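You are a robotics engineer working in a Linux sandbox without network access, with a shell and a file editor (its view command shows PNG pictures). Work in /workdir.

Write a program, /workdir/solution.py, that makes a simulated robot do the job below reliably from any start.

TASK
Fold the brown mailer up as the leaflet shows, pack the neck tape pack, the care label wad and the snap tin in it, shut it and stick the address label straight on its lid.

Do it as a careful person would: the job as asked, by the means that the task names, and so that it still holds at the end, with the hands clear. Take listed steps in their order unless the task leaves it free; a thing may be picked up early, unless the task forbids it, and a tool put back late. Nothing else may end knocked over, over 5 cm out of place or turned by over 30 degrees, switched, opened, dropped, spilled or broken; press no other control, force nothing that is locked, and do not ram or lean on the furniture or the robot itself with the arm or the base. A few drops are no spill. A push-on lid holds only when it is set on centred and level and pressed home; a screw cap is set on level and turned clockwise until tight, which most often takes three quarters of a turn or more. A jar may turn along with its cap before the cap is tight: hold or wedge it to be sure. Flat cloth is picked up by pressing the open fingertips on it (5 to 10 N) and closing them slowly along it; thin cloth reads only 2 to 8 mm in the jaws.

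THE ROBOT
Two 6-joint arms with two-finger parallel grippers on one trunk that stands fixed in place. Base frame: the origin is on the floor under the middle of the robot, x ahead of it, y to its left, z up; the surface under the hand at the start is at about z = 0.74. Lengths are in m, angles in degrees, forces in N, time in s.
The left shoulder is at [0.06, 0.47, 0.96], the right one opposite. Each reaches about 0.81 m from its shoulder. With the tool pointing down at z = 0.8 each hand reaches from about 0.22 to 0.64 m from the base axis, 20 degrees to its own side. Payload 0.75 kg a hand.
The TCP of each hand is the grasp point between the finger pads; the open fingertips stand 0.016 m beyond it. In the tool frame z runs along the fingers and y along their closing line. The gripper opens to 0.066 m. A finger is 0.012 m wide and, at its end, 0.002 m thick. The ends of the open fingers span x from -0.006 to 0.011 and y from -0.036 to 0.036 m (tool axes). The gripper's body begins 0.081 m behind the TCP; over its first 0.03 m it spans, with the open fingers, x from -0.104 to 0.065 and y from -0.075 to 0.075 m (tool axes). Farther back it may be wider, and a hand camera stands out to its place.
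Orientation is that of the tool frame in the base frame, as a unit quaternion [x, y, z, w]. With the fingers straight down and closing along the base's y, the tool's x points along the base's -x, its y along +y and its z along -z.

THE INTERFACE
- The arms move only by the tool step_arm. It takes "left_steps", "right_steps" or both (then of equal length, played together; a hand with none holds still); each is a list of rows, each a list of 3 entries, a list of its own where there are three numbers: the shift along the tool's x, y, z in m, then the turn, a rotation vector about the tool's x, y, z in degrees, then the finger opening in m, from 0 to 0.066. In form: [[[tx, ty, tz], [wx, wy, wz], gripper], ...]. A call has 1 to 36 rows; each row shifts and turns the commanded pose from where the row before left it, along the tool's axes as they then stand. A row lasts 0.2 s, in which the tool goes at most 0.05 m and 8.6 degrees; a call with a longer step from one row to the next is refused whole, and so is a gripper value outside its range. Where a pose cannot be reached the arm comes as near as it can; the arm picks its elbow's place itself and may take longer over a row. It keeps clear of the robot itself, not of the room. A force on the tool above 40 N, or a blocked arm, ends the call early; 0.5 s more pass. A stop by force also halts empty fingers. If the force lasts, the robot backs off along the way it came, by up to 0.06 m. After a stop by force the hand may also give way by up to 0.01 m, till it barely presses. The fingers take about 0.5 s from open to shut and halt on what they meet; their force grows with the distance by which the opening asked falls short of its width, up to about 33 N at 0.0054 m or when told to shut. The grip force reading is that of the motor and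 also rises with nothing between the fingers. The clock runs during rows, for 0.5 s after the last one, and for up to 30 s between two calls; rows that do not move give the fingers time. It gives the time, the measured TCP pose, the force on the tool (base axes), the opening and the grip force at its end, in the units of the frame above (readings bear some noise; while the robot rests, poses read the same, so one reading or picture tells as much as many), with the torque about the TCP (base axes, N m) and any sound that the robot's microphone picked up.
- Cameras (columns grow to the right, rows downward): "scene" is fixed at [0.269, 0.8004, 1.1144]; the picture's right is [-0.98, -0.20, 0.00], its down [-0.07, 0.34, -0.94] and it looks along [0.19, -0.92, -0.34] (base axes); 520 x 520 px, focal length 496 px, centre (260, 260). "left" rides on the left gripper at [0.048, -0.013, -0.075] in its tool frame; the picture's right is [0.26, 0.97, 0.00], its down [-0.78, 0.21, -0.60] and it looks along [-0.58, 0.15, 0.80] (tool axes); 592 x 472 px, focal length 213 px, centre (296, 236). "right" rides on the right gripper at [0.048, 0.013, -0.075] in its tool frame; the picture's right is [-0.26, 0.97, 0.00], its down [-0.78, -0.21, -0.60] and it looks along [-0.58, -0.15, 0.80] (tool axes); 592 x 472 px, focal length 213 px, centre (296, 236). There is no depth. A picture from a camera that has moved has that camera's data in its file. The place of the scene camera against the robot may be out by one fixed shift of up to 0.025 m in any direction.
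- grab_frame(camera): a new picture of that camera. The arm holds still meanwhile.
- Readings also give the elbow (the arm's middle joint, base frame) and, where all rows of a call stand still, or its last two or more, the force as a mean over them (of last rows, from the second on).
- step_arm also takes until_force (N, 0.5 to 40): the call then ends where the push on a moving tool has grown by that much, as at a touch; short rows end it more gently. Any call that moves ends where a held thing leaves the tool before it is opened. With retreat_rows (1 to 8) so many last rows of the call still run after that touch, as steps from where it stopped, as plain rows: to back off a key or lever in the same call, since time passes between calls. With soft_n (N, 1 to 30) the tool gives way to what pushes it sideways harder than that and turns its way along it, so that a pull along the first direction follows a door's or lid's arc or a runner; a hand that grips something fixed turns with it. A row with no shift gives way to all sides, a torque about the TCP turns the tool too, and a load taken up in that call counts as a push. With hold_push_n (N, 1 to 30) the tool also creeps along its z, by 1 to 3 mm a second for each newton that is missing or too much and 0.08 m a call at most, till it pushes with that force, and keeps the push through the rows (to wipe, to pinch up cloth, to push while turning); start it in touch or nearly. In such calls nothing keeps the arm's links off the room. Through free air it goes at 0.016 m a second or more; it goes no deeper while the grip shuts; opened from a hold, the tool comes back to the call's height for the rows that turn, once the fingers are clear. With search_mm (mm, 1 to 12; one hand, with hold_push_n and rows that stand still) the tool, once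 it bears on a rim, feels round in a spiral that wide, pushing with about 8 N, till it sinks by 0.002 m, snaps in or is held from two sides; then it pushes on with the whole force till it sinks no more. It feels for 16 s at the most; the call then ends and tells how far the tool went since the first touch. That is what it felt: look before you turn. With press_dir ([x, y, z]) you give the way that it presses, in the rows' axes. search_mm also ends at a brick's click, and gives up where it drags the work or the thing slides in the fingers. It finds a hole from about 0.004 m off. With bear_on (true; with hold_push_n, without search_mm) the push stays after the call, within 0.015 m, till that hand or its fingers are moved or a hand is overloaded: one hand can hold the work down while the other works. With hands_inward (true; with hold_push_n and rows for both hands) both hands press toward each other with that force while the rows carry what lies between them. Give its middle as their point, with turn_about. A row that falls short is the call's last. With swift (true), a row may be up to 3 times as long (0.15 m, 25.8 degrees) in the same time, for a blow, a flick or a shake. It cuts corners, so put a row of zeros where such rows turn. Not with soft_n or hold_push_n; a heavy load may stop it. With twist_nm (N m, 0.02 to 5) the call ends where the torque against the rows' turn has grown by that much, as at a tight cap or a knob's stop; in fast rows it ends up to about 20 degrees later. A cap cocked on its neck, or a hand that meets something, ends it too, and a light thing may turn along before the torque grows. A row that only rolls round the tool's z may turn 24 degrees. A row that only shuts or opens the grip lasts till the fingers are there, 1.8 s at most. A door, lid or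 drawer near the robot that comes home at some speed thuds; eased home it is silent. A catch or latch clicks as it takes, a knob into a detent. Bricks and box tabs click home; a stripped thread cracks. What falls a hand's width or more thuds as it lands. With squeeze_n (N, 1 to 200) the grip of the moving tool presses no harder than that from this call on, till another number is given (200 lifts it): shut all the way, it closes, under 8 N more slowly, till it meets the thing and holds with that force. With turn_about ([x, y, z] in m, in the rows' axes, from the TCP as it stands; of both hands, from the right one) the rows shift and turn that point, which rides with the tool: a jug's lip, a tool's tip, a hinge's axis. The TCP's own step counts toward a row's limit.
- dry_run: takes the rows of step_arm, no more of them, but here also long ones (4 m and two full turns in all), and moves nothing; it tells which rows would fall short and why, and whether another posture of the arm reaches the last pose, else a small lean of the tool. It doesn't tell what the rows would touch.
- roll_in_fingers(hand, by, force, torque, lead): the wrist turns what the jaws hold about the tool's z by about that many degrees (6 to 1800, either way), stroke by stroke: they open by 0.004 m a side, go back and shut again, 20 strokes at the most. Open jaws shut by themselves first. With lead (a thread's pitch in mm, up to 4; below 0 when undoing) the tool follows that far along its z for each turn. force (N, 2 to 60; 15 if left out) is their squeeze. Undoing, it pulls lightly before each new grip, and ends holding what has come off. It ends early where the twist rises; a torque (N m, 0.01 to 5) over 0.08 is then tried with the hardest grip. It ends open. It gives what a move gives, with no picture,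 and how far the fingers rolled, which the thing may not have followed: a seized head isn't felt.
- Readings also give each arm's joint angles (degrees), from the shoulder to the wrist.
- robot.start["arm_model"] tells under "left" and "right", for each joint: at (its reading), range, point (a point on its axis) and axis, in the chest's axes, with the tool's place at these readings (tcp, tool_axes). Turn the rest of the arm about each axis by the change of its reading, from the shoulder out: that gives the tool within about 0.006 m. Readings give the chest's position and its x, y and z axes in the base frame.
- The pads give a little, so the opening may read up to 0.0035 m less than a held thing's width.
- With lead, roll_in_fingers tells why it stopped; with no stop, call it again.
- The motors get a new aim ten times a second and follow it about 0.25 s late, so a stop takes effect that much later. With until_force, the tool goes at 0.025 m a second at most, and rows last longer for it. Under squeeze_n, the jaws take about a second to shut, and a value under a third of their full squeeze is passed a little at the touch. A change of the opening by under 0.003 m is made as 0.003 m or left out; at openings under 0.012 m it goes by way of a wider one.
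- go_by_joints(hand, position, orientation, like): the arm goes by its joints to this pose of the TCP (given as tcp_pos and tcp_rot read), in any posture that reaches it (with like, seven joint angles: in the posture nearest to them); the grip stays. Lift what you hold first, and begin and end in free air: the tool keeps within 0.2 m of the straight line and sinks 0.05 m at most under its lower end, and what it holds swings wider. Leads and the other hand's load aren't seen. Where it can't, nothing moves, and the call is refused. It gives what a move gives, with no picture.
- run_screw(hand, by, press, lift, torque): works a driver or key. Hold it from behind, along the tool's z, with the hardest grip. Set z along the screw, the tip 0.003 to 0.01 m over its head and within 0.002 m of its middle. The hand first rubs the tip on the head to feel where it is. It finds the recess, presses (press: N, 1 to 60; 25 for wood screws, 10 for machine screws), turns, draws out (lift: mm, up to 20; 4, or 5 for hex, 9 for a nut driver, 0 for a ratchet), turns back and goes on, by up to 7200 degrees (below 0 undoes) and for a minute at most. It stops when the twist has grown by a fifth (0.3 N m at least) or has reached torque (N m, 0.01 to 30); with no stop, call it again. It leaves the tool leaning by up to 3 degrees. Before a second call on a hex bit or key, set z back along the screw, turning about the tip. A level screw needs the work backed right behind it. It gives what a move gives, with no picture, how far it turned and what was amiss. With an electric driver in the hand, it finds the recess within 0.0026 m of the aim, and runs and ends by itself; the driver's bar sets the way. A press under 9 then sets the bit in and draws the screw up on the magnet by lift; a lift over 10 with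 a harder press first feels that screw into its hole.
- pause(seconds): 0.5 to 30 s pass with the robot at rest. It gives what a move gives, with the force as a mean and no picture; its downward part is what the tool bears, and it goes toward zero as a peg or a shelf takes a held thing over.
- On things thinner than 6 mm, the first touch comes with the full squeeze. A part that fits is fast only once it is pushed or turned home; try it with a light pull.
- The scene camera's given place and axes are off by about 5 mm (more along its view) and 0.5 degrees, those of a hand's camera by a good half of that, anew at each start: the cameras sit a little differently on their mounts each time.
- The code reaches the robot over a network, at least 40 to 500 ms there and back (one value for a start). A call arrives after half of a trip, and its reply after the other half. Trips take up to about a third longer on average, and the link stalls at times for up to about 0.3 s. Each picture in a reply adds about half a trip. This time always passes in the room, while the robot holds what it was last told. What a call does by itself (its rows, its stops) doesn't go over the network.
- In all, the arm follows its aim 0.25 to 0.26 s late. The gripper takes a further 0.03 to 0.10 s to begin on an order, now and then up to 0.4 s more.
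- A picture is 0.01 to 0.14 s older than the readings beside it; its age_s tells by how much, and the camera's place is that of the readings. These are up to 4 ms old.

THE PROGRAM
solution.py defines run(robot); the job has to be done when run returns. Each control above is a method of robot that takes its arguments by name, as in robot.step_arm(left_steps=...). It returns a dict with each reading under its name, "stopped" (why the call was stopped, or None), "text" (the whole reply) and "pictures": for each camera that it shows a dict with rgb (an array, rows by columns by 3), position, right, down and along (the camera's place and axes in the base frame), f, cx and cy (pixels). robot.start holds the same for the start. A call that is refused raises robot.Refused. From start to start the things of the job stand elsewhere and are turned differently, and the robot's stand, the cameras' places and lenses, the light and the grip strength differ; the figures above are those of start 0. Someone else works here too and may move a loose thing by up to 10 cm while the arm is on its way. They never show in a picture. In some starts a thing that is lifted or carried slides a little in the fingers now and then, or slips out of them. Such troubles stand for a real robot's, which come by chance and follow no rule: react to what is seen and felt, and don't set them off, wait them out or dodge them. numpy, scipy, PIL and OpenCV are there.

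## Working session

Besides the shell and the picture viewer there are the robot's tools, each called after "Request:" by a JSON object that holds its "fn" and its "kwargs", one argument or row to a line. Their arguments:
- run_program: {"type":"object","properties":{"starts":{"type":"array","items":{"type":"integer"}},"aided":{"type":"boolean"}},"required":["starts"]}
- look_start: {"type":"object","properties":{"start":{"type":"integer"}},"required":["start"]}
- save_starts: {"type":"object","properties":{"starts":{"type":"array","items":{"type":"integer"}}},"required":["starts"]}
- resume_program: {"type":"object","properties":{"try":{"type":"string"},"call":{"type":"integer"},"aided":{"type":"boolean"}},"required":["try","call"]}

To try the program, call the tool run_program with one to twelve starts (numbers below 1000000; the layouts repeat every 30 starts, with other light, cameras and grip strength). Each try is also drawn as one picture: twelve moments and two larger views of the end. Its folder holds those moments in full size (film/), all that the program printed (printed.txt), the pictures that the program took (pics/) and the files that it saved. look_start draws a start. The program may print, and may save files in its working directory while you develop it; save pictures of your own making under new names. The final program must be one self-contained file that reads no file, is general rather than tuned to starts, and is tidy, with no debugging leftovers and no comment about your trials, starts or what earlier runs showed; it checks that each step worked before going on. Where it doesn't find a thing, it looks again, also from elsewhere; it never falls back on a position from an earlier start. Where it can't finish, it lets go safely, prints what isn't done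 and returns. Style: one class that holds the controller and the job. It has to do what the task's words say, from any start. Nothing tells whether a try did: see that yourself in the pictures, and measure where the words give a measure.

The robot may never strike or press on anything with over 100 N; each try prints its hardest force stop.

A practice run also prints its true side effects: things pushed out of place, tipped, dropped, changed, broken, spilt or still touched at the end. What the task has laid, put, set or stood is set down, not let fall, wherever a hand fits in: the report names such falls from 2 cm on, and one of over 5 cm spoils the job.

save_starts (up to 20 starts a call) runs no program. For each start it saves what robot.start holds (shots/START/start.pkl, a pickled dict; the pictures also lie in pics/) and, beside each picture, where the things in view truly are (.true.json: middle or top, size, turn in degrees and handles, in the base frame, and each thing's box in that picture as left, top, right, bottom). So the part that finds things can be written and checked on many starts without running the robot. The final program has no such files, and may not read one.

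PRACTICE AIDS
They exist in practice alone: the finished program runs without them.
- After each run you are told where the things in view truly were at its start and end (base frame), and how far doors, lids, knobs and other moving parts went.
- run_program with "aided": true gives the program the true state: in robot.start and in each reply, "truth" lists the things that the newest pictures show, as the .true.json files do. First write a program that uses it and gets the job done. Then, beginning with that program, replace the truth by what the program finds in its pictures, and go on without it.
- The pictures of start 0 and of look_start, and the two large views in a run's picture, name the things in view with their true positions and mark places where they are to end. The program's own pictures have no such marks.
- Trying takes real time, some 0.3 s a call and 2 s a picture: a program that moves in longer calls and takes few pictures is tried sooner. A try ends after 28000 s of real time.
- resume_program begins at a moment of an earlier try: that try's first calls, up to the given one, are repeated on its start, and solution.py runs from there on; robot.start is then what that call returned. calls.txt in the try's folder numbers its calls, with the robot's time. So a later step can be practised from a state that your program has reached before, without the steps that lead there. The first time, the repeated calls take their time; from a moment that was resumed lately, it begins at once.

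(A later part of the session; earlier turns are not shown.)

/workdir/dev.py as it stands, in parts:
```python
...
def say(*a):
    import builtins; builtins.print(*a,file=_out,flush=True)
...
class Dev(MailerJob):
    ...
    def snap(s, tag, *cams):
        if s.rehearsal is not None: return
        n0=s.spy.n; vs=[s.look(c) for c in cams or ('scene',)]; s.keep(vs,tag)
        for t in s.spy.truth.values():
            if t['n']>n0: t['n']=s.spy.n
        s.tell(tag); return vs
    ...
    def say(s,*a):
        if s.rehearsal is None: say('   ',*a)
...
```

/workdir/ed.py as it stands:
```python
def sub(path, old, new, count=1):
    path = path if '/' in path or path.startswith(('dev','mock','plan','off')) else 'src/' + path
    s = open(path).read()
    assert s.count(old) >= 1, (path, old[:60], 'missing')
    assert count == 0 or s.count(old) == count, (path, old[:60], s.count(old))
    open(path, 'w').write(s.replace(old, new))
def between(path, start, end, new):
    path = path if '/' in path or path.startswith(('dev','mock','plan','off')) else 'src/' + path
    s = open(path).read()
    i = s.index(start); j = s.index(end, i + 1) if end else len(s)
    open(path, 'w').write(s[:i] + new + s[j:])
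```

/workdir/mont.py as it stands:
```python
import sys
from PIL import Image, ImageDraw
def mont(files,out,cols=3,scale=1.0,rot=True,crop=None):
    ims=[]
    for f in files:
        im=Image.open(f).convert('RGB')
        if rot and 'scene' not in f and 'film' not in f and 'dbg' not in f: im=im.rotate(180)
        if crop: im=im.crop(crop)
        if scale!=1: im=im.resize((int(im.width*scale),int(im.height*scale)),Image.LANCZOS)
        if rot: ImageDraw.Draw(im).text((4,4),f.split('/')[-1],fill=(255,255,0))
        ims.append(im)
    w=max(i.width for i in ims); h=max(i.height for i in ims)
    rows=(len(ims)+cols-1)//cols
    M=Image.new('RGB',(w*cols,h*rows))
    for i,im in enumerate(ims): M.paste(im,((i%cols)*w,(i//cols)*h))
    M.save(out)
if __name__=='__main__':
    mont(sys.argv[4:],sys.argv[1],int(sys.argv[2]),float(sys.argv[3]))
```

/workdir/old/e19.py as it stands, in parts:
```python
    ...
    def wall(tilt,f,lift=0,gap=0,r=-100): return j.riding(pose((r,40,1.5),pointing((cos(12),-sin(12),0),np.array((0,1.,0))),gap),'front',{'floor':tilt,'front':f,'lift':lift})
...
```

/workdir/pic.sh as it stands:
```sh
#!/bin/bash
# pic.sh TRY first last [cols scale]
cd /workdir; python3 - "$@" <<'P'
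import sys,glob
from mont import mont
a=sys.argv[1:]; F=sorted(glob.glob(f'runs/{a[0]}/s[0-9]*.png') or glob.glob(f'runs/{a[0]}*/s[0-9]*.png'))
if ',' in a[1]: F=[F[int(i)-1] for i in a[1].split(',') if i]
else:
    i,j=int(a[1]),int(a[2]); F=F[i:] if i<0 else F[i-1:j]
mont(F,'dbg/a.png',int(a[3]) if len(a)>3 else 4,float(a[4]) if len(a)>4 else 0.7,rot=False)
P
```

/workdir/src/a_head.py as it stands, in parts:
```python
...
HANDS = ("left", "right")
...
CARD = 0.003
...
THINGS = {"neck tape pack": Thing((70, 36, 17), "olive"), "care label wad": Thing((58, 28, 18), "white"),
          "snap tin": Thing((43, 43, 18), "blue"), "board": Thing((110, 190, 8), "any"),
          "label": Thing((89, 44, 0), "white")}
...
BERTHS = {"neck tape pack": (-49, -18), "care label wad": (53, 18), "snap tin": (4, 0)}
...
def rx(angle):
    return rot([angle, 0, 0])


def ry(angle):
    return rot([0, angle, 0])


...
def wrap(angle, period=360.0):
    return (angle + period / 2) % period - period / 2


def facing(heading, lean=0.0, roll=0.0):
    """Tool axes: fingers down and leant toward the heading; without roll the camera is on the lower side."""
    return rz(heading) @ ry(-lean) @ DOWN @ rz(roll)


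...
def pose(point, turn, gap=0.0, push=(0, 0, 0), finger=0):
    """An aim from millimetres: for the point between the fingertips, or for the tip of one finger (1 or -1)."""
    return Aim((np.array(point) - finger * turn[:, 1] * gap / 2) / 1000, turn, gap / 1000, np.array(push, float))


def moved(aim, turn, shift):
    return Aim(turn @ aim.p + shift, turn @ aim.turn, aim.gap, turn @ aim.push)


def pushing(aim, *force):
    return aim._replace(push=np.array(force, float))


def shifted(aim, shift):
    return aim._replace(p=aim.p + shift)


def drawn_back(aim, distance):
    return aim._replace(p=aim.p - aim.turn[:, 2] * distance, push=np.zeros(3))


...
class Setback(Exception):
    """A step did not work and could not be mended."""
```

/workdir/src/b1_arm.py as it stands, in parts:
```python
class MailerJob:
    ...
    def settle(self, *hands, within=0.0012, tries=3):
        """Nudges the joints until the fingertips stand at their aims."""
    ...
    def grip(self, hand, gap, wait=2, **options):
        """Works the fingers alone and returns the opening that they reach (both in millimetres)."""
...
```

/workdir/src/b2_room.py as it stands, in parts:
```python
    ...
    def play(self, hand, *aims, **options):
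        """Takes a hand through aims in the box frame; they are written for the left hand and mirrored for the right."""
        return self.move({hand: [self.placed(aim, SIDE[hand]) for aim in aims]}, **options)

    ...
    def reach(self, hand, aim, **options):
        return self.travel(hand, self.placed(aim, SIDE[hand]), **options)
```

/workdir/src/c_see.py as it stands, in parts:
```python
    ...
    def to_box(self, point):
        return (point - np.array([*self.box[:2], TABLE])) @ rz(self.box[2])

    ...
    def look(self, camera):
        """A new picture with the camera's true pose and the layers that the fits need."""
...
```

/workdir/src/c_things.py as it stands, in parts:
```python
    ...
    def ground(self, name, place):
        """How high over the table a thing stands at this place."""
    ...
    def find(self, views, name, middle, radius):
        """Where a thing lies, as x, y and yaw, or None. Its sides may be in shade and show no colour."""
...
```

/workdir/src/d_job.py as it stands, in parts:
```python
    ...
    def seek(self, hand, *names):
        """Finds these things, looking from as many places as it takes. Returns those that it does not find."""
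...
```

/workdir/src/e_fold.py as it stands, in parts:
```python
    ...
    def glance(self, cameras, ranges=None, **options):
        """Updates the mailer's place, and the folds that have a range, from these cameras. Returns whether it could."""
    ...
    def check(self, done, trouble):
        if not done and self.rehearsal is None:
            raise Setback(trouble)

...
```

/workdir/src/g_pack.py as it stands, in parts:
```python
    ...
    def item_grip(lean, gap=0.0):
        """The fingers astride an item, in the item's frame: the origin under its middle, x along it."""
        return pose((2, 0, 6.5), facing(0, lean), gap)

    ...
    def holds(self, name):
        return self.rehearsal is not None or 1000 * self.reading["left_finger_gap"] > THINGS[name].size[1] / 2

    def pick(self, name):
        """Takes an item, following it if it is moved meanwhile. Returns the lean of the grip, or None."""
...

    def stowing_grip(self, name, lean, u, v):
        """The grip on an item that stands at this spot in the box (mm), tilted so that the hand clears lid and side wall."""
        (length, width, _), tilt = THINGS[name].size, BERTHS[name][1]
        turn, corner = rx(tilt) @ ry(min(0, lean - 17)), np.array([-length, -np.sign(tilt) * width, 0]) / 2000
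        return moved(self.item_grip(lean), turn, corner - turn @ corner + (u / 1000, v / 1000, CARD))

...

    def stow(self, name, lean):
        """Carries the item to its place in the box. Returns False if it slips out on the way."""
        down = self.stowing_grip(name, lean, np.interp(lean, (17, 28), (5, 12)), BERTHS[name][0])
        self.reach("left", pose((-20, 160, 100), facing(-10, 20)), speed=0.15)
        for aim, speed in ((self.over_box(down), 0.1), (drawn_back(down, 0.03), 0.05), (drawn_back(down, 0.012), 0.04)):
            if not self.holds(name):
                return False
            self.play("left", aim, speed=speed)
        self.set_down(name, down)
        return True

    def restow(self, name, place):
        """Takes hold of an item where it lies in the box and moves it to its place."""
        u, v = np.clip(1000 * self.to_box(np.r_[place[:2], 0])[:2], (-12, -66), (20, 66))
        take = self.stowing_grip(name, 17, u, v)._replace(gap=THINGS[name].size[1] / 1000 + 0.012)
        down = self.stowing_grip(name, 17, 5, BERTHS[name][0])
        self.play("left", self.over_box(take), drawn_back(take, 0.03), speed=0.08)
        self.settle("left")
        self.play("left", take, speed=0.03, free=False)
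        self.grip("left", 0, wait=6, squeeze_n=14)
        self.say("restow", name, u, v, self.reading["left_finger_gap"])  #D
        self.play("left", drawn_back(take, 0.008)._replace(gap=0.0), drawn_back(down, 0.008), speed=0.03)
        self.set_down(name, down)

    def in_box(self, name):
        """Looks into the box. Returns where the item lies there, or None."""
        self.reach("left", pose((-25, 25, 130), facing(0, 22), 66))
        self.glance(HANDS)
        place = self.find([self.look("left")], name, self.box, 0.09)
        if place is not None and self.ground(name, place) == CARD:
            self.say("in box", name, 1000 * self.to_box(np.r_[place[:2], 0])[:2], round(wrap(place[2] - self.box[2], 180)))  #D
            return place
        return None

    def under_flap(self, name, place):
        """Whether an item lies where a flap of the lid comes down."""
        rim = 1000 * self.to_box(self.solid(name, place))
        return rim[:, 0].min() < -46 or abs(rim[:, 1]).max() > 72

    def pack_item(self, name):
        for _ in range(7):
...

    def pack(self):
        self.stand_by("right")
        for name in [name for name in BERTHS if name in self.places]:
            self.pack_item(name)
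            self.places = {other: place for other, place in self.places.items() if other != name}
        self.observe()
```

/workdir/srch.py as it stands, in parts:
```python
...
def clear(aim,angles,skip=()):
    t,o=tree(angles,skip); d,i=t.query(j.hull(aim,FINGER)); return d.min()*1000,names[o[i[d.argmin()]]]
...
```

Request:
{"fn": "resume_program", "kwargs": {
  "try": "108_start47",
  "call": 560,
  "aided": true
}}

```text
start 47: the program ran to its end; ended at 1583 s after 135 calls; force stops 0; side effects: none; picture: runs/111_start47/film.png
truly, at the start (base frame, m): brown mailer middle [0.351, 0.128, 0.741], turned -71.0 degrees; neck tape pack middle [0.351, 0.501, 0.756], turned 11.0 degrees; brown mailer inside top [0.355, 0.13, 0.743], turned -71.0 degrees; care label wad middle [0.383, 0.367, 0.757], turned 18.0 degrees; snap tin middle [0.371, 0.433, 0.757], turned 14.0 degrees; address label middle [0.364, -0.214, 0.816], turned -67.0 degrees; brown mailer right front ear middle [0.307, -0.009, 0.741], turned to -0.0 degrees (shut 90.0, open 0.0); brown mailer front wall middle [0.268, 0.099, 0.741], turned to 0.0 degrees (shut 90.0, open 0.0); brown mailer right outer wall middle [0.392, 0.01, 0.741], turned to -0.0 degrees (shut 90.0, open 0.0); brown mailer right wall top middle [0.404, -0.023, 0.741], turned to 0.0 degrees (shut 90.0, open 0.0); brown mailer right inner wall middle [0.415, -0.055, 0.741], turned to 0.0 degrees (shut 90.0, open 0.0); brown mailer right back ear middle [0.471, 0.048, 0.741], turned to 0.0 degrees (shut 90.0, open 0.0); brown mailer back wall middle [0.434, 0.157, 0.741], turned to -0.0 degrees (shut 90.0, open 0.0); brown mailer left front ear middle [0.231, 0.208, 0.741], turned to -0.0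 degrees (shut 90.0, open 0.0); brown mailer left inner wall middle [0.287, 0.311, 0.741], turned to 0.0 degrees (shut 90.0, open 0.0); trim board middle [0.367, 0.435, 0.744], turned 14.0 degrees
truly, at the end (base frame, m): brown mailer middle [0.362, -0.002, 0.741], turned -91.0 degrees; neck tape pack middle [0.345, -0.055, 0.751], turned -24.0 degrees; care label wad middle [0.369, 0.052, 0.752], turned 173.0 degrees; snap tin middle [0.354, 0.004, 0.752], turned -78.0 degrees; address label middle [0.364, -0.214, 0.816], turned -67.0 degrees; brown mailer right lid wing middle [0.424, -0.086, 0.864], turned to 89.4 degrees (shut 90.0, open 0.0); brown mailer left lid wing middle [0.427, 0.076, 0.864], turned to 94.8 degrees (shut 90.0, open 0.0); brown mailer right wall top middle [0.36, -0.093, 0.805], turned to 86.6 degrees (shut 90.0, open 0.0); brown mailer left wall top middle [0.364, 0.088, 0.805], turned to 88.9 degrees (shut 90.0, open 0.0); label feeder middle [0.42, -0.191, 0.777], turned -67.0 degrees; brown mailer right outer wall middle [0.36, -0.096, 0.773], turned to 89.6 degrees (shut 90.0, open 0.0); brown mailer right front ear middle [0.328, -0.092, 0.772], turned to 89.5 degrees (shut 90.0, open 0.0); brown mailer left outer wall middle [0.364, 0.091, 0.773], turned to 89.6 degrees (shut 90.0, open 0.0); brown mailer right inner wall middle [0.36, -0.089, 0.774], turned to 93.2 degrees (shut 90.0, open 0.0); brown mailer left front ear middle [0.332, 0.088, 0.772], turned to 89.5 degrees (shut 90.0, open 0.0); brown mailer left inner wall middle [0.364, 0.084, 0.774], turned to 90.4 degrees (shut 90.0, open 0.0)
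truly, parts that move: brown mailer right front ear turns from 90 (shut) to 0 (open) degrees: -0 at the start, -0 to 89.5 on the way, 89.5 at the end; brown mailer front wall turns from 90 (shut) to 0 (open) degrees: 0 at the start, 0 to 89.6 on the way, 89.5 at the end; brown mailer right outer wall turns from 90 (shut) to 0 (open) degrees: -0 at the start, -0 to 89.6 on the way, 89.6 at the end; brown mailer right wall top turns from 90 (shut) to 0 (open) degrees: 0 at the start, 0 to 88.7 on the way, 86.6 at the end; brown mailer right inner wall turns from 90 (shut) to 0 (open) degrees: 0 at the start, 0 to 93.2 on the way, 93.2 at the end; brown mailer right back ear turns from 90 (shut) to 0 (open) degrees: 0 at the start, 0 to 0 on the way, 0 at the end; brown mailer back wall turns from 90 (shut) to 0 (open) degrees: -0 at the start, -0 to 89.8 on the way, 89.8 at the end; brown mailer left front ear turns from 90 (shut) to 0 (open) degrees: -0 at the start, -0 to 89.5 on the way, 89.5 at the end
```

```bash
cd /workdir && d=$(ls -d runs/111_*); sed -E 's/lfe=.*lw=/lw=/' $d/out.txt | cut -c1-200 | grep -v "see box\|fit " | head -40; ./pic.sh 111 1 40 8 0.4
```

```text
    STAGE 'pack') [365.3  35.8   0.3] ('right ease', 19)
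[563] find neck tape pack [1.0, 1.0] [346.  497.4  10. ] err [-5.  -3.6 -1. ] (0.756, 0, 0)
[565] find neck tape pack [1.0, 1.0] [347.8 497.4  10. ] err [-3.2 -3.6 -1. ] (0.756, 0, 0)
    held neck tape pack 6 34.8
[576] down box [0.372, 0.038, 0.741] 1 t0 F=90 B=90 L=-32 T=64? lw=95? rw=90 | l[  5.2 -57.1  19.4] F[-6 10  3] r[ -20.7 -191.5  172.9] F[ 2  3 -2]
[583] find neck tape pack [1.0, 1.0] [365.7 -21.    3.8] err [-7.3 -2.  -0.2] (0.751, 0, 0)
    in box neck tape pack [ -0.8 -56.5] 3
    restow neck tape pack -0.7971742645687958 -56.49562052223083 0.0
[592] down box [0.37, 0.031, 0.741] -1 t0 F=90 B=90 L=-31 T=64? lw=95? rw=90 | l[  7.4 -45.9  11.4] F[-2  5  3] r[ -21.7 -191.2  175.4] F[ 2  1 -1]
[599] find neck tape pack [1.0, 0.96] [351.7 -40.6 153.8] err [-6.3 -2.6 -1.2] (0.751, 0, 0)
    in box neck tape pack [-15.4 -48.8] -28
    restow neck tape pack -12.0 -48.82364168739351 0.0151
[612] down box [0.37, 0.004, 0.741] 3 t0 F=90 B=90 L=-31 T=64? lw=95? rw=90 | l[  4.9 -43.3   8.4] F[-5  9  4] r[ -24.2 -163.7  176.9] F[ 0  0 -1]
[619] find neck tape pack [1.0, 0.92] [342.5 -64.6 157.1] err [-6.5 -2.6 -0.9] (0.751, 0, 0)
    in box neck tape pack [-15.1 -52.2] -23
[622] find care label wad [1.0, 0.31] [378.3 363.9  16.9] err [-4.7 -3.1 -1.1] (0.757, 0, 0)
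[625] find care label wad [0.82, 0.34] [378.6 363.9  16.6] err [-4.4 -3.1 -1.4] (0.757, 0, 0)
    held care label wad 17 27.3
[635] down box [0.363, -0.009, 0.741] 0 t0 F=90 B=90 L=-30 T=62? lw=95 rw=89 | l[ 3.7 64.5 12.7] F[-2  0  8] r[ -11.6 -143.3  177.6] F[0 1 0]
[642] find care label wad [1.0, 1.0] [358.4  54.9  -0.4] err [-5.6 -2.1 -0.4] (0.752, 0, 0)
    in box care label wad [ 0.5 60.7] 1
    restow care label wad 0.4564827312999074 60.66051329749875 0.0303
[652] down box [0.362, -0.003, 0.741] -1 t0 F=90 B=90 L=-30 T=62? lw=95 rw=89 | l[ 6.8 50.5 15.5] F[-4  2 12] r[  -6.3 -150.4  177.3] F[0 0 0]
[659] find care label wad [1.0, 1.0] [361.9  45.  177.9] err [-6.1 -2.  -1.1] (0.752, 0, 0)
    in box care label wad [ 4.4 49. ] 0
[663] find snap tin [0.91, 0.88] [368.2 429.   11.4] err [-2.8 -4.  -2.6] (0.757, 0, 0)
[666] find snap tin [0.84, 0.8] [360.8 461.1  -7.5] err [ -4.2  -1.9 -21.5] (0.757, 0, 0)
[669] find snap tin [0.93, 0.89] [360.8 460.5  -3.6] err [ -4.2  -2.5 -17.6] (0.757, 0, 0)
[671] find snap tin [0.86, 0.81] [361.1 460.5  -5.6] err [ -3.9  -2.5 -19.6] (0.757, 0, 0)
    held snap tin 17 41.9
[684] down box [0.362, -0.002, 0.741] -1 t0 F=90 B=90 L=-30? T=62? lw=95? rw=89 | l[-5.7  4.8  8.6] F[-6  9  5] r[  -4.8 -152.2  177.4] F[0 0 0]
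[691] find snap tin [1.0, 0.68] [347.    1.4  -4.3] err [-7.  -2.6 73.7] (0.752, 0, 0)
    in box snap tin [-9.2  5.1] -2
MARK packed call 695 t 1581.4
```

View /workdir/dbg/a.png

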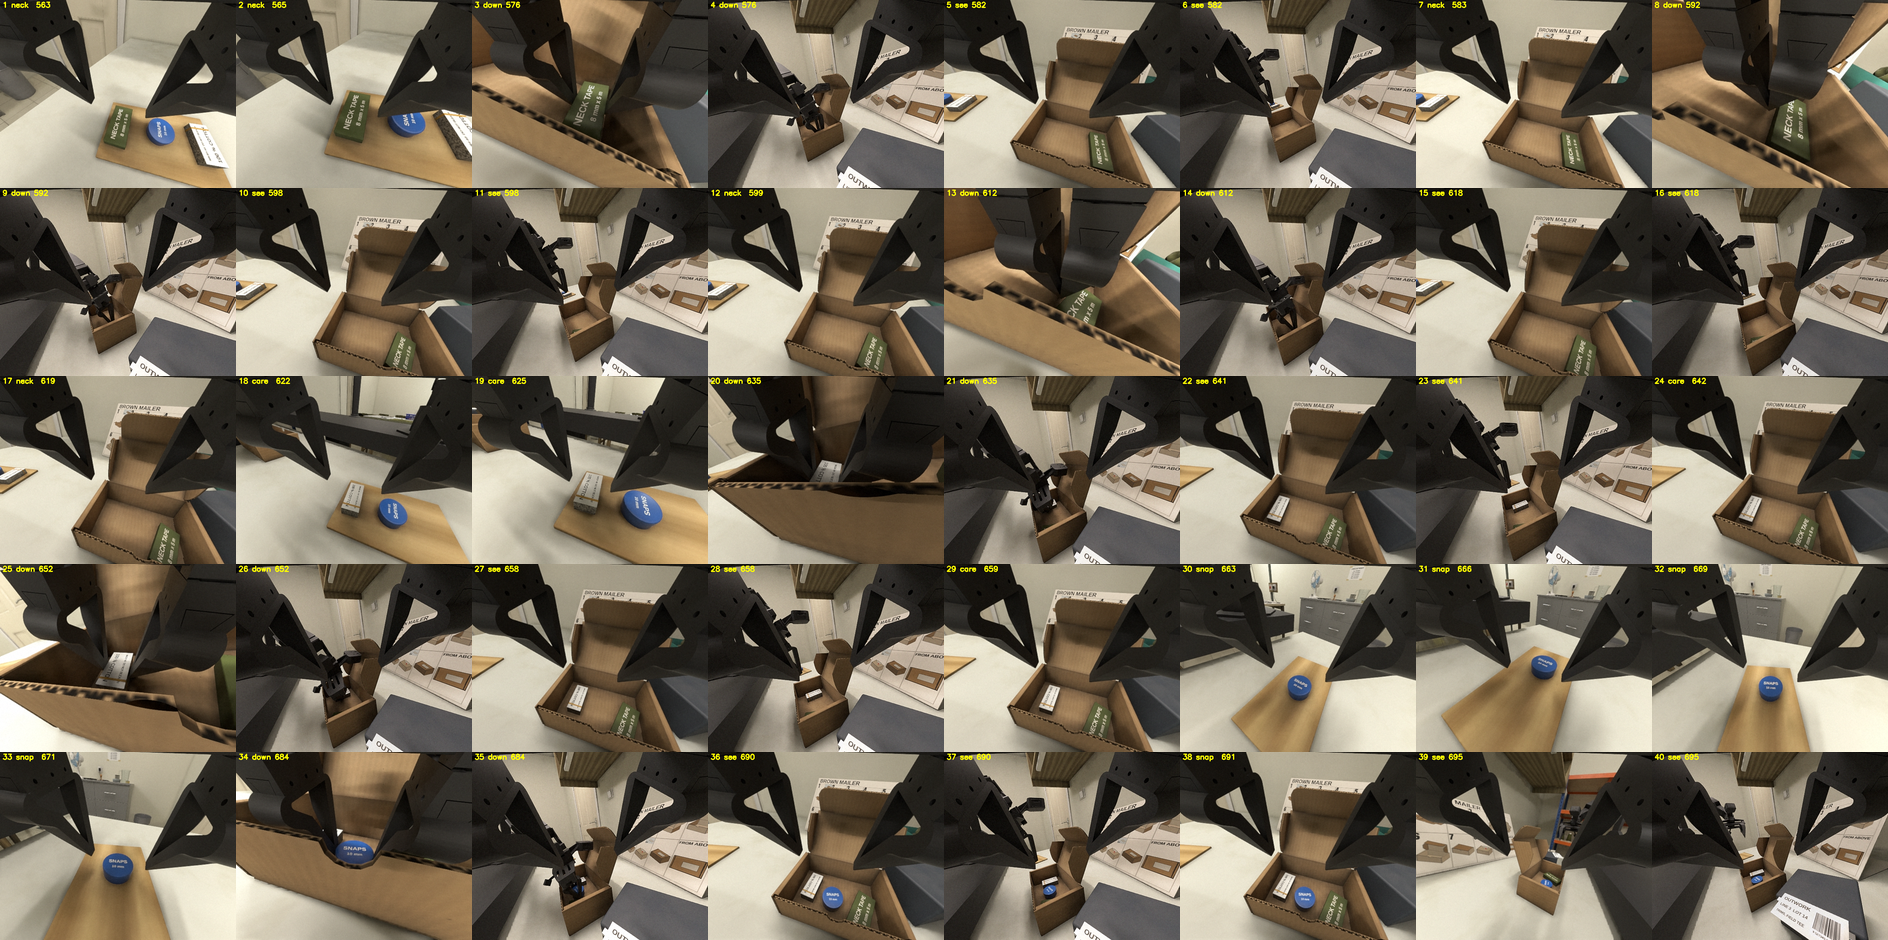

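```bash
cd /workdir && python3 - <<'P'
from ed import *
between('src/g_pack.py','    def stowing_grip(self','    def pack(self):','''    def stow(self, name, lean):
        """Sets the item down in the box, tilted so that the hand clears lid and side wall. Returns False if it slips out."""
        (berth, tilt), (length, width, _) = BERTHS[name], THINGS[name].size
        turn, corner = rx(tilt) @ ry(min(0, lean - 17)), np.array([-length, -np.sign(tilt) * width, 0]) / 2000
        ahead = np.interp(lean, (17, 28), (0.005, 0.012))
        down = moved(self.item_grip(lean), turn, corner - turn @ corner + (ahead, berth / 1000, CARD))
        over = shifted(down, down.turn[:, 2] * 0.085 / down.turn[2, 2] * (0.4, 1, 1))
        self.reach("left", pose((-20, 160, 100), facing(-10, 20)), speed=0.15)
        for aim, speed in ((over, 0.1), (drawn_back(down, 0.03), 0.05), (drawn_back(down, 0.012), 0.04)):
            if not self.holds(name):
                return False
            self.play("left", aim, speed=speed)
        self.settle("left")
        self.play("left", pushing(down, 0, 0, -2), speed=0.02, free=False, wait=1)
        self.snap("down", "left", "right")  #D
        self.grip("left", width + 8, squeeze_n=200)
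        self.play("left", drawn_back(down, 0.02)._replace(gap=None), speed=0.03)
        self.play("left", over._replace(gap=None), speed=0.08)
        return True

    def packed(self, name):
        """Looks where the box is now, and whether the item lies in it."""
        if self.rehearsal is not None:
            return True
        self.reach("left", pose((-25, 25, 130), facing(0, 22), 66))
        self.glance(HANDS)
        place = self.find([self.look("left")], name, self.box, 0.09)
        if place is not None: self.say("in box", name, 1000 * self.to_box(np.r_[place[:2], 0])[:2], round(wrap(place[2] - self.box[2], 180)))  #D
        return place is not None and self.ground(name, place) == CARD

    def pack_item(self, name):
        for _ in range(7):
            lean = self.pick(name)
            stowed = lean is not None and self.stow(name, lean)
            self.way_back.clear()
            if lean is None:
                continue
            if self.packed(name):
                return
            if self.seek("left", name):
                return self.check(stowed, f"the {name} was dropped and not found again")
        raise Setback(f"the {name} could not be put in the box")

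''')
P
sed -n 140,470p src/e_fold.py; cat mk.sh sum.sh
```

```text
        def on_wing(back, lid, wing, gap=0.0, twist=0):
            turn = pointing((-sin(15), -cos(15), 0), np.array([1.0, 0, 0])) @ rz(twist)
            return self.riding(pose((176, 104, 1.5), turn, gap), "left wing", {"back": back, "lid": lid, "left wing": wing})

        astride = on_wing(0, 0, 55, 40, twist=22)
        self.reach("left", shifted(astride, (0.004, 0.04, 0.04)))
        self.play("left", shifted(astride, (0.004, 0.034, 0)), speed=0.08)
        self.play("left", astride, speed=0.05)
        self.grip("left", 5)
        self.play("left", on_wing(6, 0, 52, 3, twist=12), on_wing(14, 0, 46), speed=0.04, free=False)
        self.pinch("left", "lid's wing")
        self.play("left", *[on_wing(back, -max(0, back - 60) / 2.5, max(20, 56 - 0.7 * back)) for back in (25, 40, 55, 70, 85, 100)],
                  speed=0.07, free=False, wait=15)
        self.snap("up", "right")  #D
        self.play("left", on_wing(80, -6, 20), on_wing(60, 0, 20), speed=0.07, free=False)
        self.grip("left", 56)
        self.angles.update({"back": 46, "lid": 0, "left wing": 20})

    def take_lid(self):
        """Pinches the edge of the lid, which has to be raised first if it lies flat."""
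        self.lid_pinch, flat = LID_PINCH, self.angles["back"] < 25
        if flat:
            self.lift_wing()
        self.hold_floor("right", -30 if self.angles["front"] < 45 else 0)
        if flat:
            self.raise_lid()
        else:
            self.reach("left", drawn_back(self.on_lid(self.angles["back"], 56, lid=self.angles["lid"]), 0.05))
        back = max(self.angles["back"], 64)
        self.play("left", self.on_lid(self.angles["back"] + 2, 56, lid=self.angles["lid"]), speed=0.05)
        self.play("left", self.on_lid(back, 30, lid=self.angles["lid"]), speed=0.05)
        self.pinch("left", "lid")
        self.angles.update({"back": back, "left wing": 4})
        self.glance(["right"], {"back": (back - 6, back + 6)})
        self.let_up("right")

    def take_front(self):
        """Tips the blank up by its lid, so that the right hand can pinch the front wall."""
        self.stand_by("right")
        self.play("left", *[pushing(self.on_lid(back, lid=lid), 0, 0, -force)
                            for back, lid, force in ((82, 0, 2), (100, 0, 5), (120, -8, 6), (136, -18, 6))],
                  speed=0.08, wait=5, free=False)
        self.snap("138", "right")  #D
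        self.way_back["left"] = [self.placed(self.on_lid(64), 1)]
        self.play("left", self.on_lid(120, lid=-8, lift=5), self.on_lid(100, lift=12), self.on_lid(80, lift=20),
                  self.on_lid(60, lift=45), self.on_lid(48, lift=70), self.on_lid(36, lift=90), speed=0.1, wait=2)
        self.angles.update(back=61, floor=25, lift=90)
        self.reach("right", drawn_back(self.on_front(self.angles["front"], 66, slant=15), 0.06))
        if self.rehearsal is None:
            self.sight_hanging_blank()
        self.lid_pinch = self.on_panel("left", "lid")
        aim = self.on_front(self.angles["front"], 66, slant=10)
        self.play("right", drawn_back(aim, 0.04), aim, speed=0.06)
        self.pinch("right", "front wall")

    def sight_hanging_blank(self):
        views = [self.look(h) for h in HANDS]
        tilt = max(range(0, 56, 3), key=lambda t: self.agreement(views, {**self.angles, "floor": t, "back": 36 + t}, self.box))
        self.angles.update(floor=tilt, back=36 + tilt)
        self.fit_mailer(views, ("floor", "back", "lift"))
        self.seen(views, ("floor", "back", "lift"))  #D

    def on_front(self, front, gap=0.0, slant=0.0, **angles):
        """The right hand's pinch on the front wall's edge."""
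        angles = {**self.angles, **angles}
        aim, steeper = (self.riding(FRONT_PINCH, "front", {**angles, "front": front + more}) for more in (0, slant))
        return Aim(aim.p, steeper.turn, gap / 1000)

    def raise_front(self):
        """Lowers the blank onto the table while the front wall comes up."""
        tilt, back = self.angles["floor"], self.angles["back"]
        stages = [(25, 0.85 * tilt, 70), (45, 0.6 * tilt, 38), (65, 0.3 * tilt, 10), (90, 0, -1), (105, 0, -1)]
        self.play_both([self.on_lid(back, floor=t, lift=lift) for _, t, lift in stages],
                       [self.on_front(max(front, self.angles["front"]), floor=t, lift=lift) for front, t, lift in stages],
                       speed=0.06, free=False)
        self.angles.update(floor=0, lift=0, front=100)
        del self.way_back["left"]

    def crease_front(self, angle):
        """Presses the front wall far over with the outer finger."""
        def press(front, force=0.0):
            spot = self.riding(pose((-102, 40, 0), DOWN), "front", {"front": front}).p * 1000
            turn = ry(np.interp(front, (90, 105, 140), (0, 12, -5))) @ facing(-90, 12)
            return pose(spot, turn, 62, (0.25 * force, 0, -force), finger=-1)

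        def reached():
            tip, axes = self.tip("right")
            u, _, w = min((self.to_box(tip + way * 0.031 * axes[:, 1]) for way in (-1, 1)), key=lambda p: p[0]) - PANELS["front"].hinge
            return 180 - np.degrees(np.arctan2(w - CARD / 2, u))

        self.play("right", press(100), speed=0.06, free=False)
        self.glance(["right"], {"front": (85, 110)})
        self.play("right", press(105), press(115, 2), press(128, 5), press(138, 8), speed=0.04, free=False)
        self.angles["front"] = 138
        self.glance(["right"], {"front": (120, 150)})
        self.crease("right", press, reached, angle)
        self.snap("front deep", "right", "left")  #D
        self.play("right", *map(press, (140, 120, 100, 85, 75)), speed=0.06)
        self.move({"right": shifted(self.aim["right"], UP * 0.06)})
        self.angles.update({"front": 90, "left front ear": -8, "right front ear": -8})
        self.stand_by("right")
        self.glance(["right"], {"front": (70, 110), "back": (45, 85)})

    def crease_back(self, angle):
        """Presses the back wall far over by the lid, which is left leaning back out of the way."""
        def press(back, force=0.0):
            return pushing(self.on_lid(back, lid=np.interp(back, (80, 100, 130, 165), (0, -7, -36, -62))), 0, 0, -force)

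        def reached():
            tried = np.arange(100, 180)
            return np.interp(TABLE - self.tip("left")[0][2], [-press(back).p[2] for back in tried], tried)

        self.play("left", press(80, 3), press(90, 7), speed=0.06, free=False, wait=3)
        self.say("slip", 1000 * (self.tip("left")[0][2] - self.aim["left"].p[2]))  #D
        self.lid_pinch = shifted(self.lid_pinch, (self.tip("left")[0][2] - self.aim["left"].p[2], 0, 0))
        self.play("left", press(105, 8), press(120, 8), press(132, 8), press(141, 8), speed=0.05, free=False)
        self.crease("left", press, reached, angle)
        self.snap("back deep", "right", "scene")  #D
        self.play("left", *[self.on_lid(b, lid=np.interp(b, (90, 165), (-30, -62)), lift=2) for b in (150, 135, 118, 104, 92)],
                  speed=0.08, free=False)
        self.grip("left", 40)
        self.move({"left": drawn_back(self.aim["left"], 0.08)})
        self.angles.update({"back": 90, "lid": -32, "left back ear": -35, "right back ear": -35})

    def raise_walls(self):
        self.take_lid()
        if self.angles["front"] < 80:
            self.take_front()
            self.raise_front()
            self.crease_front(155)
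        self.stand_by("right")
        self.crease_back(168)
        self.observe({**WALLS, **{f"{hand} {wall} ear": (-60, 10) for hand in HANDS for wall in ("front", "back")}})
        self.check(min(self.angles["front"], self.angles["back"]) > 74, "the front and back walls did not stay up")

    # ---------------------------------------------------------------- ears and side walls

    def on_ear(self, wall, angle, gap=0.0, stand=89.0):
        """The pinch on an ear that is folded so far, with its wall standing at this angle."""
        way, name = (1 if wall == "back" else -1), f"left {wall} ear"
        lean = np.interp(angle, (0, 35, 90, 140), (33, 22, 26, 14)) if way > 0 else 0.0
        turn = pointing((-way * cos(lean), -sin(lean), 0), np.array([0.0, way, 0.0]))
        return self.riding(pose((way * 95, 122, 1.5), turn, gap), name, {wall: stand, name: angle})

    def fold_ear(self, hand, wall):
        """Pinches an ear, turns it far round and keeps it there, so that it springs back to about square."""
        hold = partial(self.on_ear, wall)
        self.stand_by(hand)
        self.press_on(OTHER[hand], pose((0, 165, 3), facing(-30, 8), 50))
        flat = hold(0, 44, min(self.angles[wall], 90))
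        start = flat._replace(p=hold(self.angles[f"{hand} {wall} ear"], 0, self.angles[wall]).p)
        self.reach(hand, drawn_back(start, 0.05))
        self.play(hand, start, flat, speed=0.08)
        self.pinch(hand, f"{wall} ear")
        self.play(hand, *map(hold, (0, 20, 40, 60, 80, 100, 120, 135, 146)), speed=0.06, free=False)
        self.wait(10)
        self.play(hand, *map(hold, (130, 110, 90)), pushing(hold(88, stand=92), 0, 0, -4), speed=0.06, free=False, wait=2)
        self.play(hand, hold(88, stand=92), free=False)
        self.leave_wall(hand, 25)
        self.angles[f"{hand} {wall} ear"] = 85
        self.let_up(OTHER[hand], back=0.09)
        self.observe({**WALLS, f"{hand} {wall} ear": (40, 110)})
        self.check(self.angles[f"{hand} {wall} ear"] > 62, f"the {hand} {wall} ear did not stay folded")

    def seat_back_wall(self, hand):
        """A back wall that leans out lifts its ears into the way of the roll; a push on an ear sets it upright."""
        astride = self.on_ear("back", 86, 26, min(self.angles["back"], 90))
        self.reach(hand, drawn_back(astride, 0.05))
        self.play(hand, astride, speed=0.06)
        self.pinch(hand, "back ear")
        self.play(hand, pushing(self.on_ear("back", 87, stand=91), 0, 0, -6), speed=0.02, free=False, wait=10)
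        self.leave_wall(hand, 25)
        self.snap("seated", "scene")  #D

    def raise_side(self, hand):
        """Pries the side flap off the table, pinches its end and carries it up."""
        def fork(v, w):
            return pose((0, v, w), facing(-90, 40, -90), 40, finger=1)

        def carry(outer, curl, gap=0.0):
            aim = pose((0, 207, 1.5), rz(outer / 8) @ facing(-90, 90, -90), gap)
            return self.riding(aim, "left inner", {"left outer": outer, "left top": curl / 2, "left inner": curl / 2})

        self.pry(hand, f"{hand} inner", 0, 224.7, 160, facing(-90, 14, -90))
        self.play(hand, fork(250, 40), fork(245, 6), speed=0.08)
        self.play(hand, fork(208, 8), fork(200, 20), fork(192, 35), carry(0, 52, 40), speed=0.05)
        self.pinch(hand, "side flap")
        self.play(hand, *[carry(*stage) for stage in ((15, 45), (30, 38), (45, 30), (60, 22), (75, 14), (85, 8))],
                  speed=0.06, free=False, wait=5)
        self.snap("raised", OTHER[hand])  #D
        self.play(hand, carry(72, 16), carry(58, 24), speed=0.06, free=False)
        self.grip(hand, 50)
        self.move({hand: drawn_back(self.aim[hand], 0.06)})
        self.angles.update({f"{hand} outer": 47, f"{hand} top": 6, f"{hand} inner": 13})

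    @staticmethod
    def leading(v, w, lean, least=0.0):
        """The inner fingertip at this place, the other finger just outside the upright wall."""
        gap = max((95.5 - v) / cos(lean), (94.7 - v) * cos(lean) - (66 - w) * (sin(lean) + 1 / 16), least)
        return pose((-4, v, w), ry(np.interp(lean, (15, 33), (-12, 0))) @ facing(-90, lean, -90), min(66, gap), finger=-1)

    def rolling(self, curl, lean, radius=38):
        """The inner fingertip on the inner panel when that has come so far round."""
        return self.leading(86.3 - radius * sin(curl) + 1.5 * cos(curl), 65.5 + radius * cos(curl) + 1.5 * sin(curl), lean)

    def start_roll(self, hand):
        """Pushes the raised flap upright and its end over the ears, down between the front and back walls.

        The fingertip keeps close to the wall's top at first, or only the second of the two creases there would fold."""
        def push(outer, top, lean, force=0.0, off=2.0):
            aim = pose((0, 173, -off), DOWN, 0, (0, 0, force))
            aim = self.riding(aim, "left inner", {"left outer": outer, "left top": top, "left inner": 15})
            return pushing(self.leading(*1000 * aim.p[1:], lean, 24), *aim.push)

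        self.play(hand, self.leading(215, 140, 35, 24), speed=0.1)
        self.glance([hand], {f"{hand} outer": (30, 65), f"{hand} inner": (0, 35)})
        ajar = self.angles[f"{hand} outer"]
        self.check(ajar > 32, f"the {hand} flap did not stay up")
        lean = np.interp(ajar, (35, 50), (58, 50))
        self.play(hand, self.leading(212, 85, lean, 24), push(ajar, 5, lean, off=12), speed=0.1)
        self.play(hand, push(60, 5, 44, 1), push(75, 5, 38, 1), push(90, 5, 35, 2), speed=0.06, free=False)
        self.play(hand, *[push(90, top, 35, 4) for top in (30, 55, 80, 100, 112)], speed=0.02, free=False, wait=30)
        self.snap("creased", "scene")  #D
        self.play(hand, self.rolling(125, 27, 25), self.rolling(126, 22), speed=0.04, free=False)
        self.snap("started", "scene", OTHER[hand])  #D

    def restart_roll(self, hand):
        """Pushes a wall that has sprung open upright again with the outer finger, the inner one passing over its curl."""
        def push(outer, lean, gap):
            spot = self.riding(pose((-4, 133, -0.5), DOWN), "left outer", {"left outer": outer}).p
            return pose(1000 * spot, facing(-90, lean, -90), gap, finger=1)

        ajar = self.angles[f"{hand} outer"]
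        self.reach(hand, drawn_back(push(ajar - 15, 52, 66), 0.05))
        self.play(hand, push(ajar - 15, 52, 66), speed=0.06)
        self.play(hand, push(65, 44, 66), push(88, 33, 60), self.rolling(126, 22), speed=0.03, free=False)

    def begin_roll(self, hand):
        """Brings the fingers astride the half-rolled wall, from however far that has got."""
        outer, curl = self.angles[f"{hand} outer"], self.angles[f"{hand} top"] + self.angles[f"{hand} inner"]
        if outer > 78 and curl > 150:
            self.reach(hand, drawn_back(self.rolling(135, 15, 48), 0.08))
        elif outer > 25 and curl > 80:
            self.restart_roll(hand)
        else:
            if outer < 32:
                self.raise_side(hand)
            self.start_roll(hand)
        self.angles.update({f"{hand} outer": 90, f"{hand} top": 70, f"{hand} inner": 50})

    def lock_side(self, hand):
        """Squeezes the roll shut, then strokes down it with the lightest grip, which draws the tabs into their slots."""
        def astride(w, lean=0.0, gap=0.0, force=0.0):
            return pose((-4, 90, w), ry(-12) @ facing(-90, lean, -90), gap, (0, 0, -force))

        self.play(hand, self.rolling(135, 15, 48), self.rolling(150, 4, 52), speed=0.04, free=False)
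        self.play(hand, self.rolling(158, -7, 52), self.rolling(163, -7, 52), speed=0.02, spin=10, free=False, wait=1)
        for light in (1, 2, 1):
            self.grip(hand, 0, wait=4, squeeze_n=200)
            self.play(hand, astride(21), speed=0.02, spin=10, free=False, wait=2)
            self.say("closed", self.reading[f"{hand}_finger_gap"]); self.snap("closed", OTHER[hand])  #D
            self.grip(hand, 0, wait=8, squeeze_n=light)
            self.play(hand, astride(17, force=2), astride(10, force=3), speed=0.004, free=False, wait=2)
            self.say("stroked", self.reading[f"{hand}_finger_gap"]); self.snap("stroked", OTHER[hand])  #D
            self.grip(hand, 18, wait=3, squeeze_n=200)
            self.play(hand, astride(21, -7, 18), speed=0.02, spin=10, free=False)
            self.snap("loose", OTHER[hand])  #D
            if self.clicks:
                break
        self.play(hand, astride(30, 0, 30), astride(95, 0, 30), speed=0.08, free=False)
        self.angles.update({f"{hand} top": 80, f"{hand} inner": 100})

    def press_home(self, hand):
        """Presses on top of a rolled wall, so that its tabs go right into their slots."""
        self.press_on(hand, pose((-5, 85.5, 66.5), ry(-8) @ facing(-90, 0), 44), 18, above=0.04)
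        self.wait(2)
        self.snap("home", "scene")  #D
        self.let_up(hand)

    def hold_wall(self, hand):
        """Clamps a finished side wall between the fingers."""
        astride = pose((-25, 90, 41), ry(-10) @ facing(-90, 0, 90), 36)
        self.reach(hand, drawn_back(astride, 0.065))
        self.play(hand, astride, speed=0.06)
        self.settle(hand)
        gap = self.grip(hand, 0, squeeze_n=200)
        self.say("wall", hand, gap)  #D
        self.check(6.5 < gap < 11.5, f"the {hand} wall is not rolled tight")
        self.move({hand: pushing(self.aim[hand], 0, 0, -4.5)}, free=False)

    def slide(self, hands, way):
        """Slides the mailer through these places with the hands that are on it."""
        holds = {hand: self.on_panel(hand, "floor") for hand in hands}
        self.box = way[-1]
        self.move({hand: [self.placed(hold, SIDE[hand], box) for box in way] for hand, hold in holds.items()},
                  speed=0.06, spin=15, free=False, wait=2)

    def leave_wall(self, hand, gap=34):
        self.move({hand: pushing(self.aim[hand], 0, 0, 0)}, free=False)
        self.grip(hand, gap, squeeze_n=200)
        self.move({hand: drawn_back(self.aim[hand], 0.075)})

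    def roll_left_wall(self):
        self.stand_by("right")
        if self.angles["left outer"] < 25:
            self.seat_back_wall("left")
        self.stand_by("left")
        self.press_on("right", pose((5, 35, 3), facing(-30, 15, -90)))
        self.begin_roll("left")
        self.let_up("right", back=0.09)
        self.finish_roll("left")

    def begin_right_wall(self):
        self.stand_by("right")
        self.hold_wall("left")
        self.begin_roll("right")

    def finish_right_wall(self):
        self.leave_wall("left")
        self.finish_roll("right")

    def finish_roll(self, hand):
        self.stand_by(OTHER[hand])
        self.lock_side(hand)
        self.observe({"lid": (-50, 0)})
        self.press_home(hand)
        self.check(self.clicks, f"the tabs of the {hand} wall did not click home")
        self.clicks = 0
        self.angles.update({f"{hand} top": 90, f"{hand} inner": 90})
        self.observe()
#!/bin/bash
cd /workdir; cat $(LC_ALL=C ls src/*.py) dev.py $1 wrap.py > solution.py; python3 -c "import ast;ast.parse(open('solution.py').read())"
#!/bin/bash
cd /workdir; for D in $(ls -d runs/*/ | sort | tail -${1:-1}); do echo "== $D $(grep MARK $D/out.txt | awk '{printf "%s:%s ",$2,$4}') shifts=$(grep -c shift $D/out.txt)"; grep "ERROR\|SETBACK" $D/out.txt | cut -c1-250; done
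```

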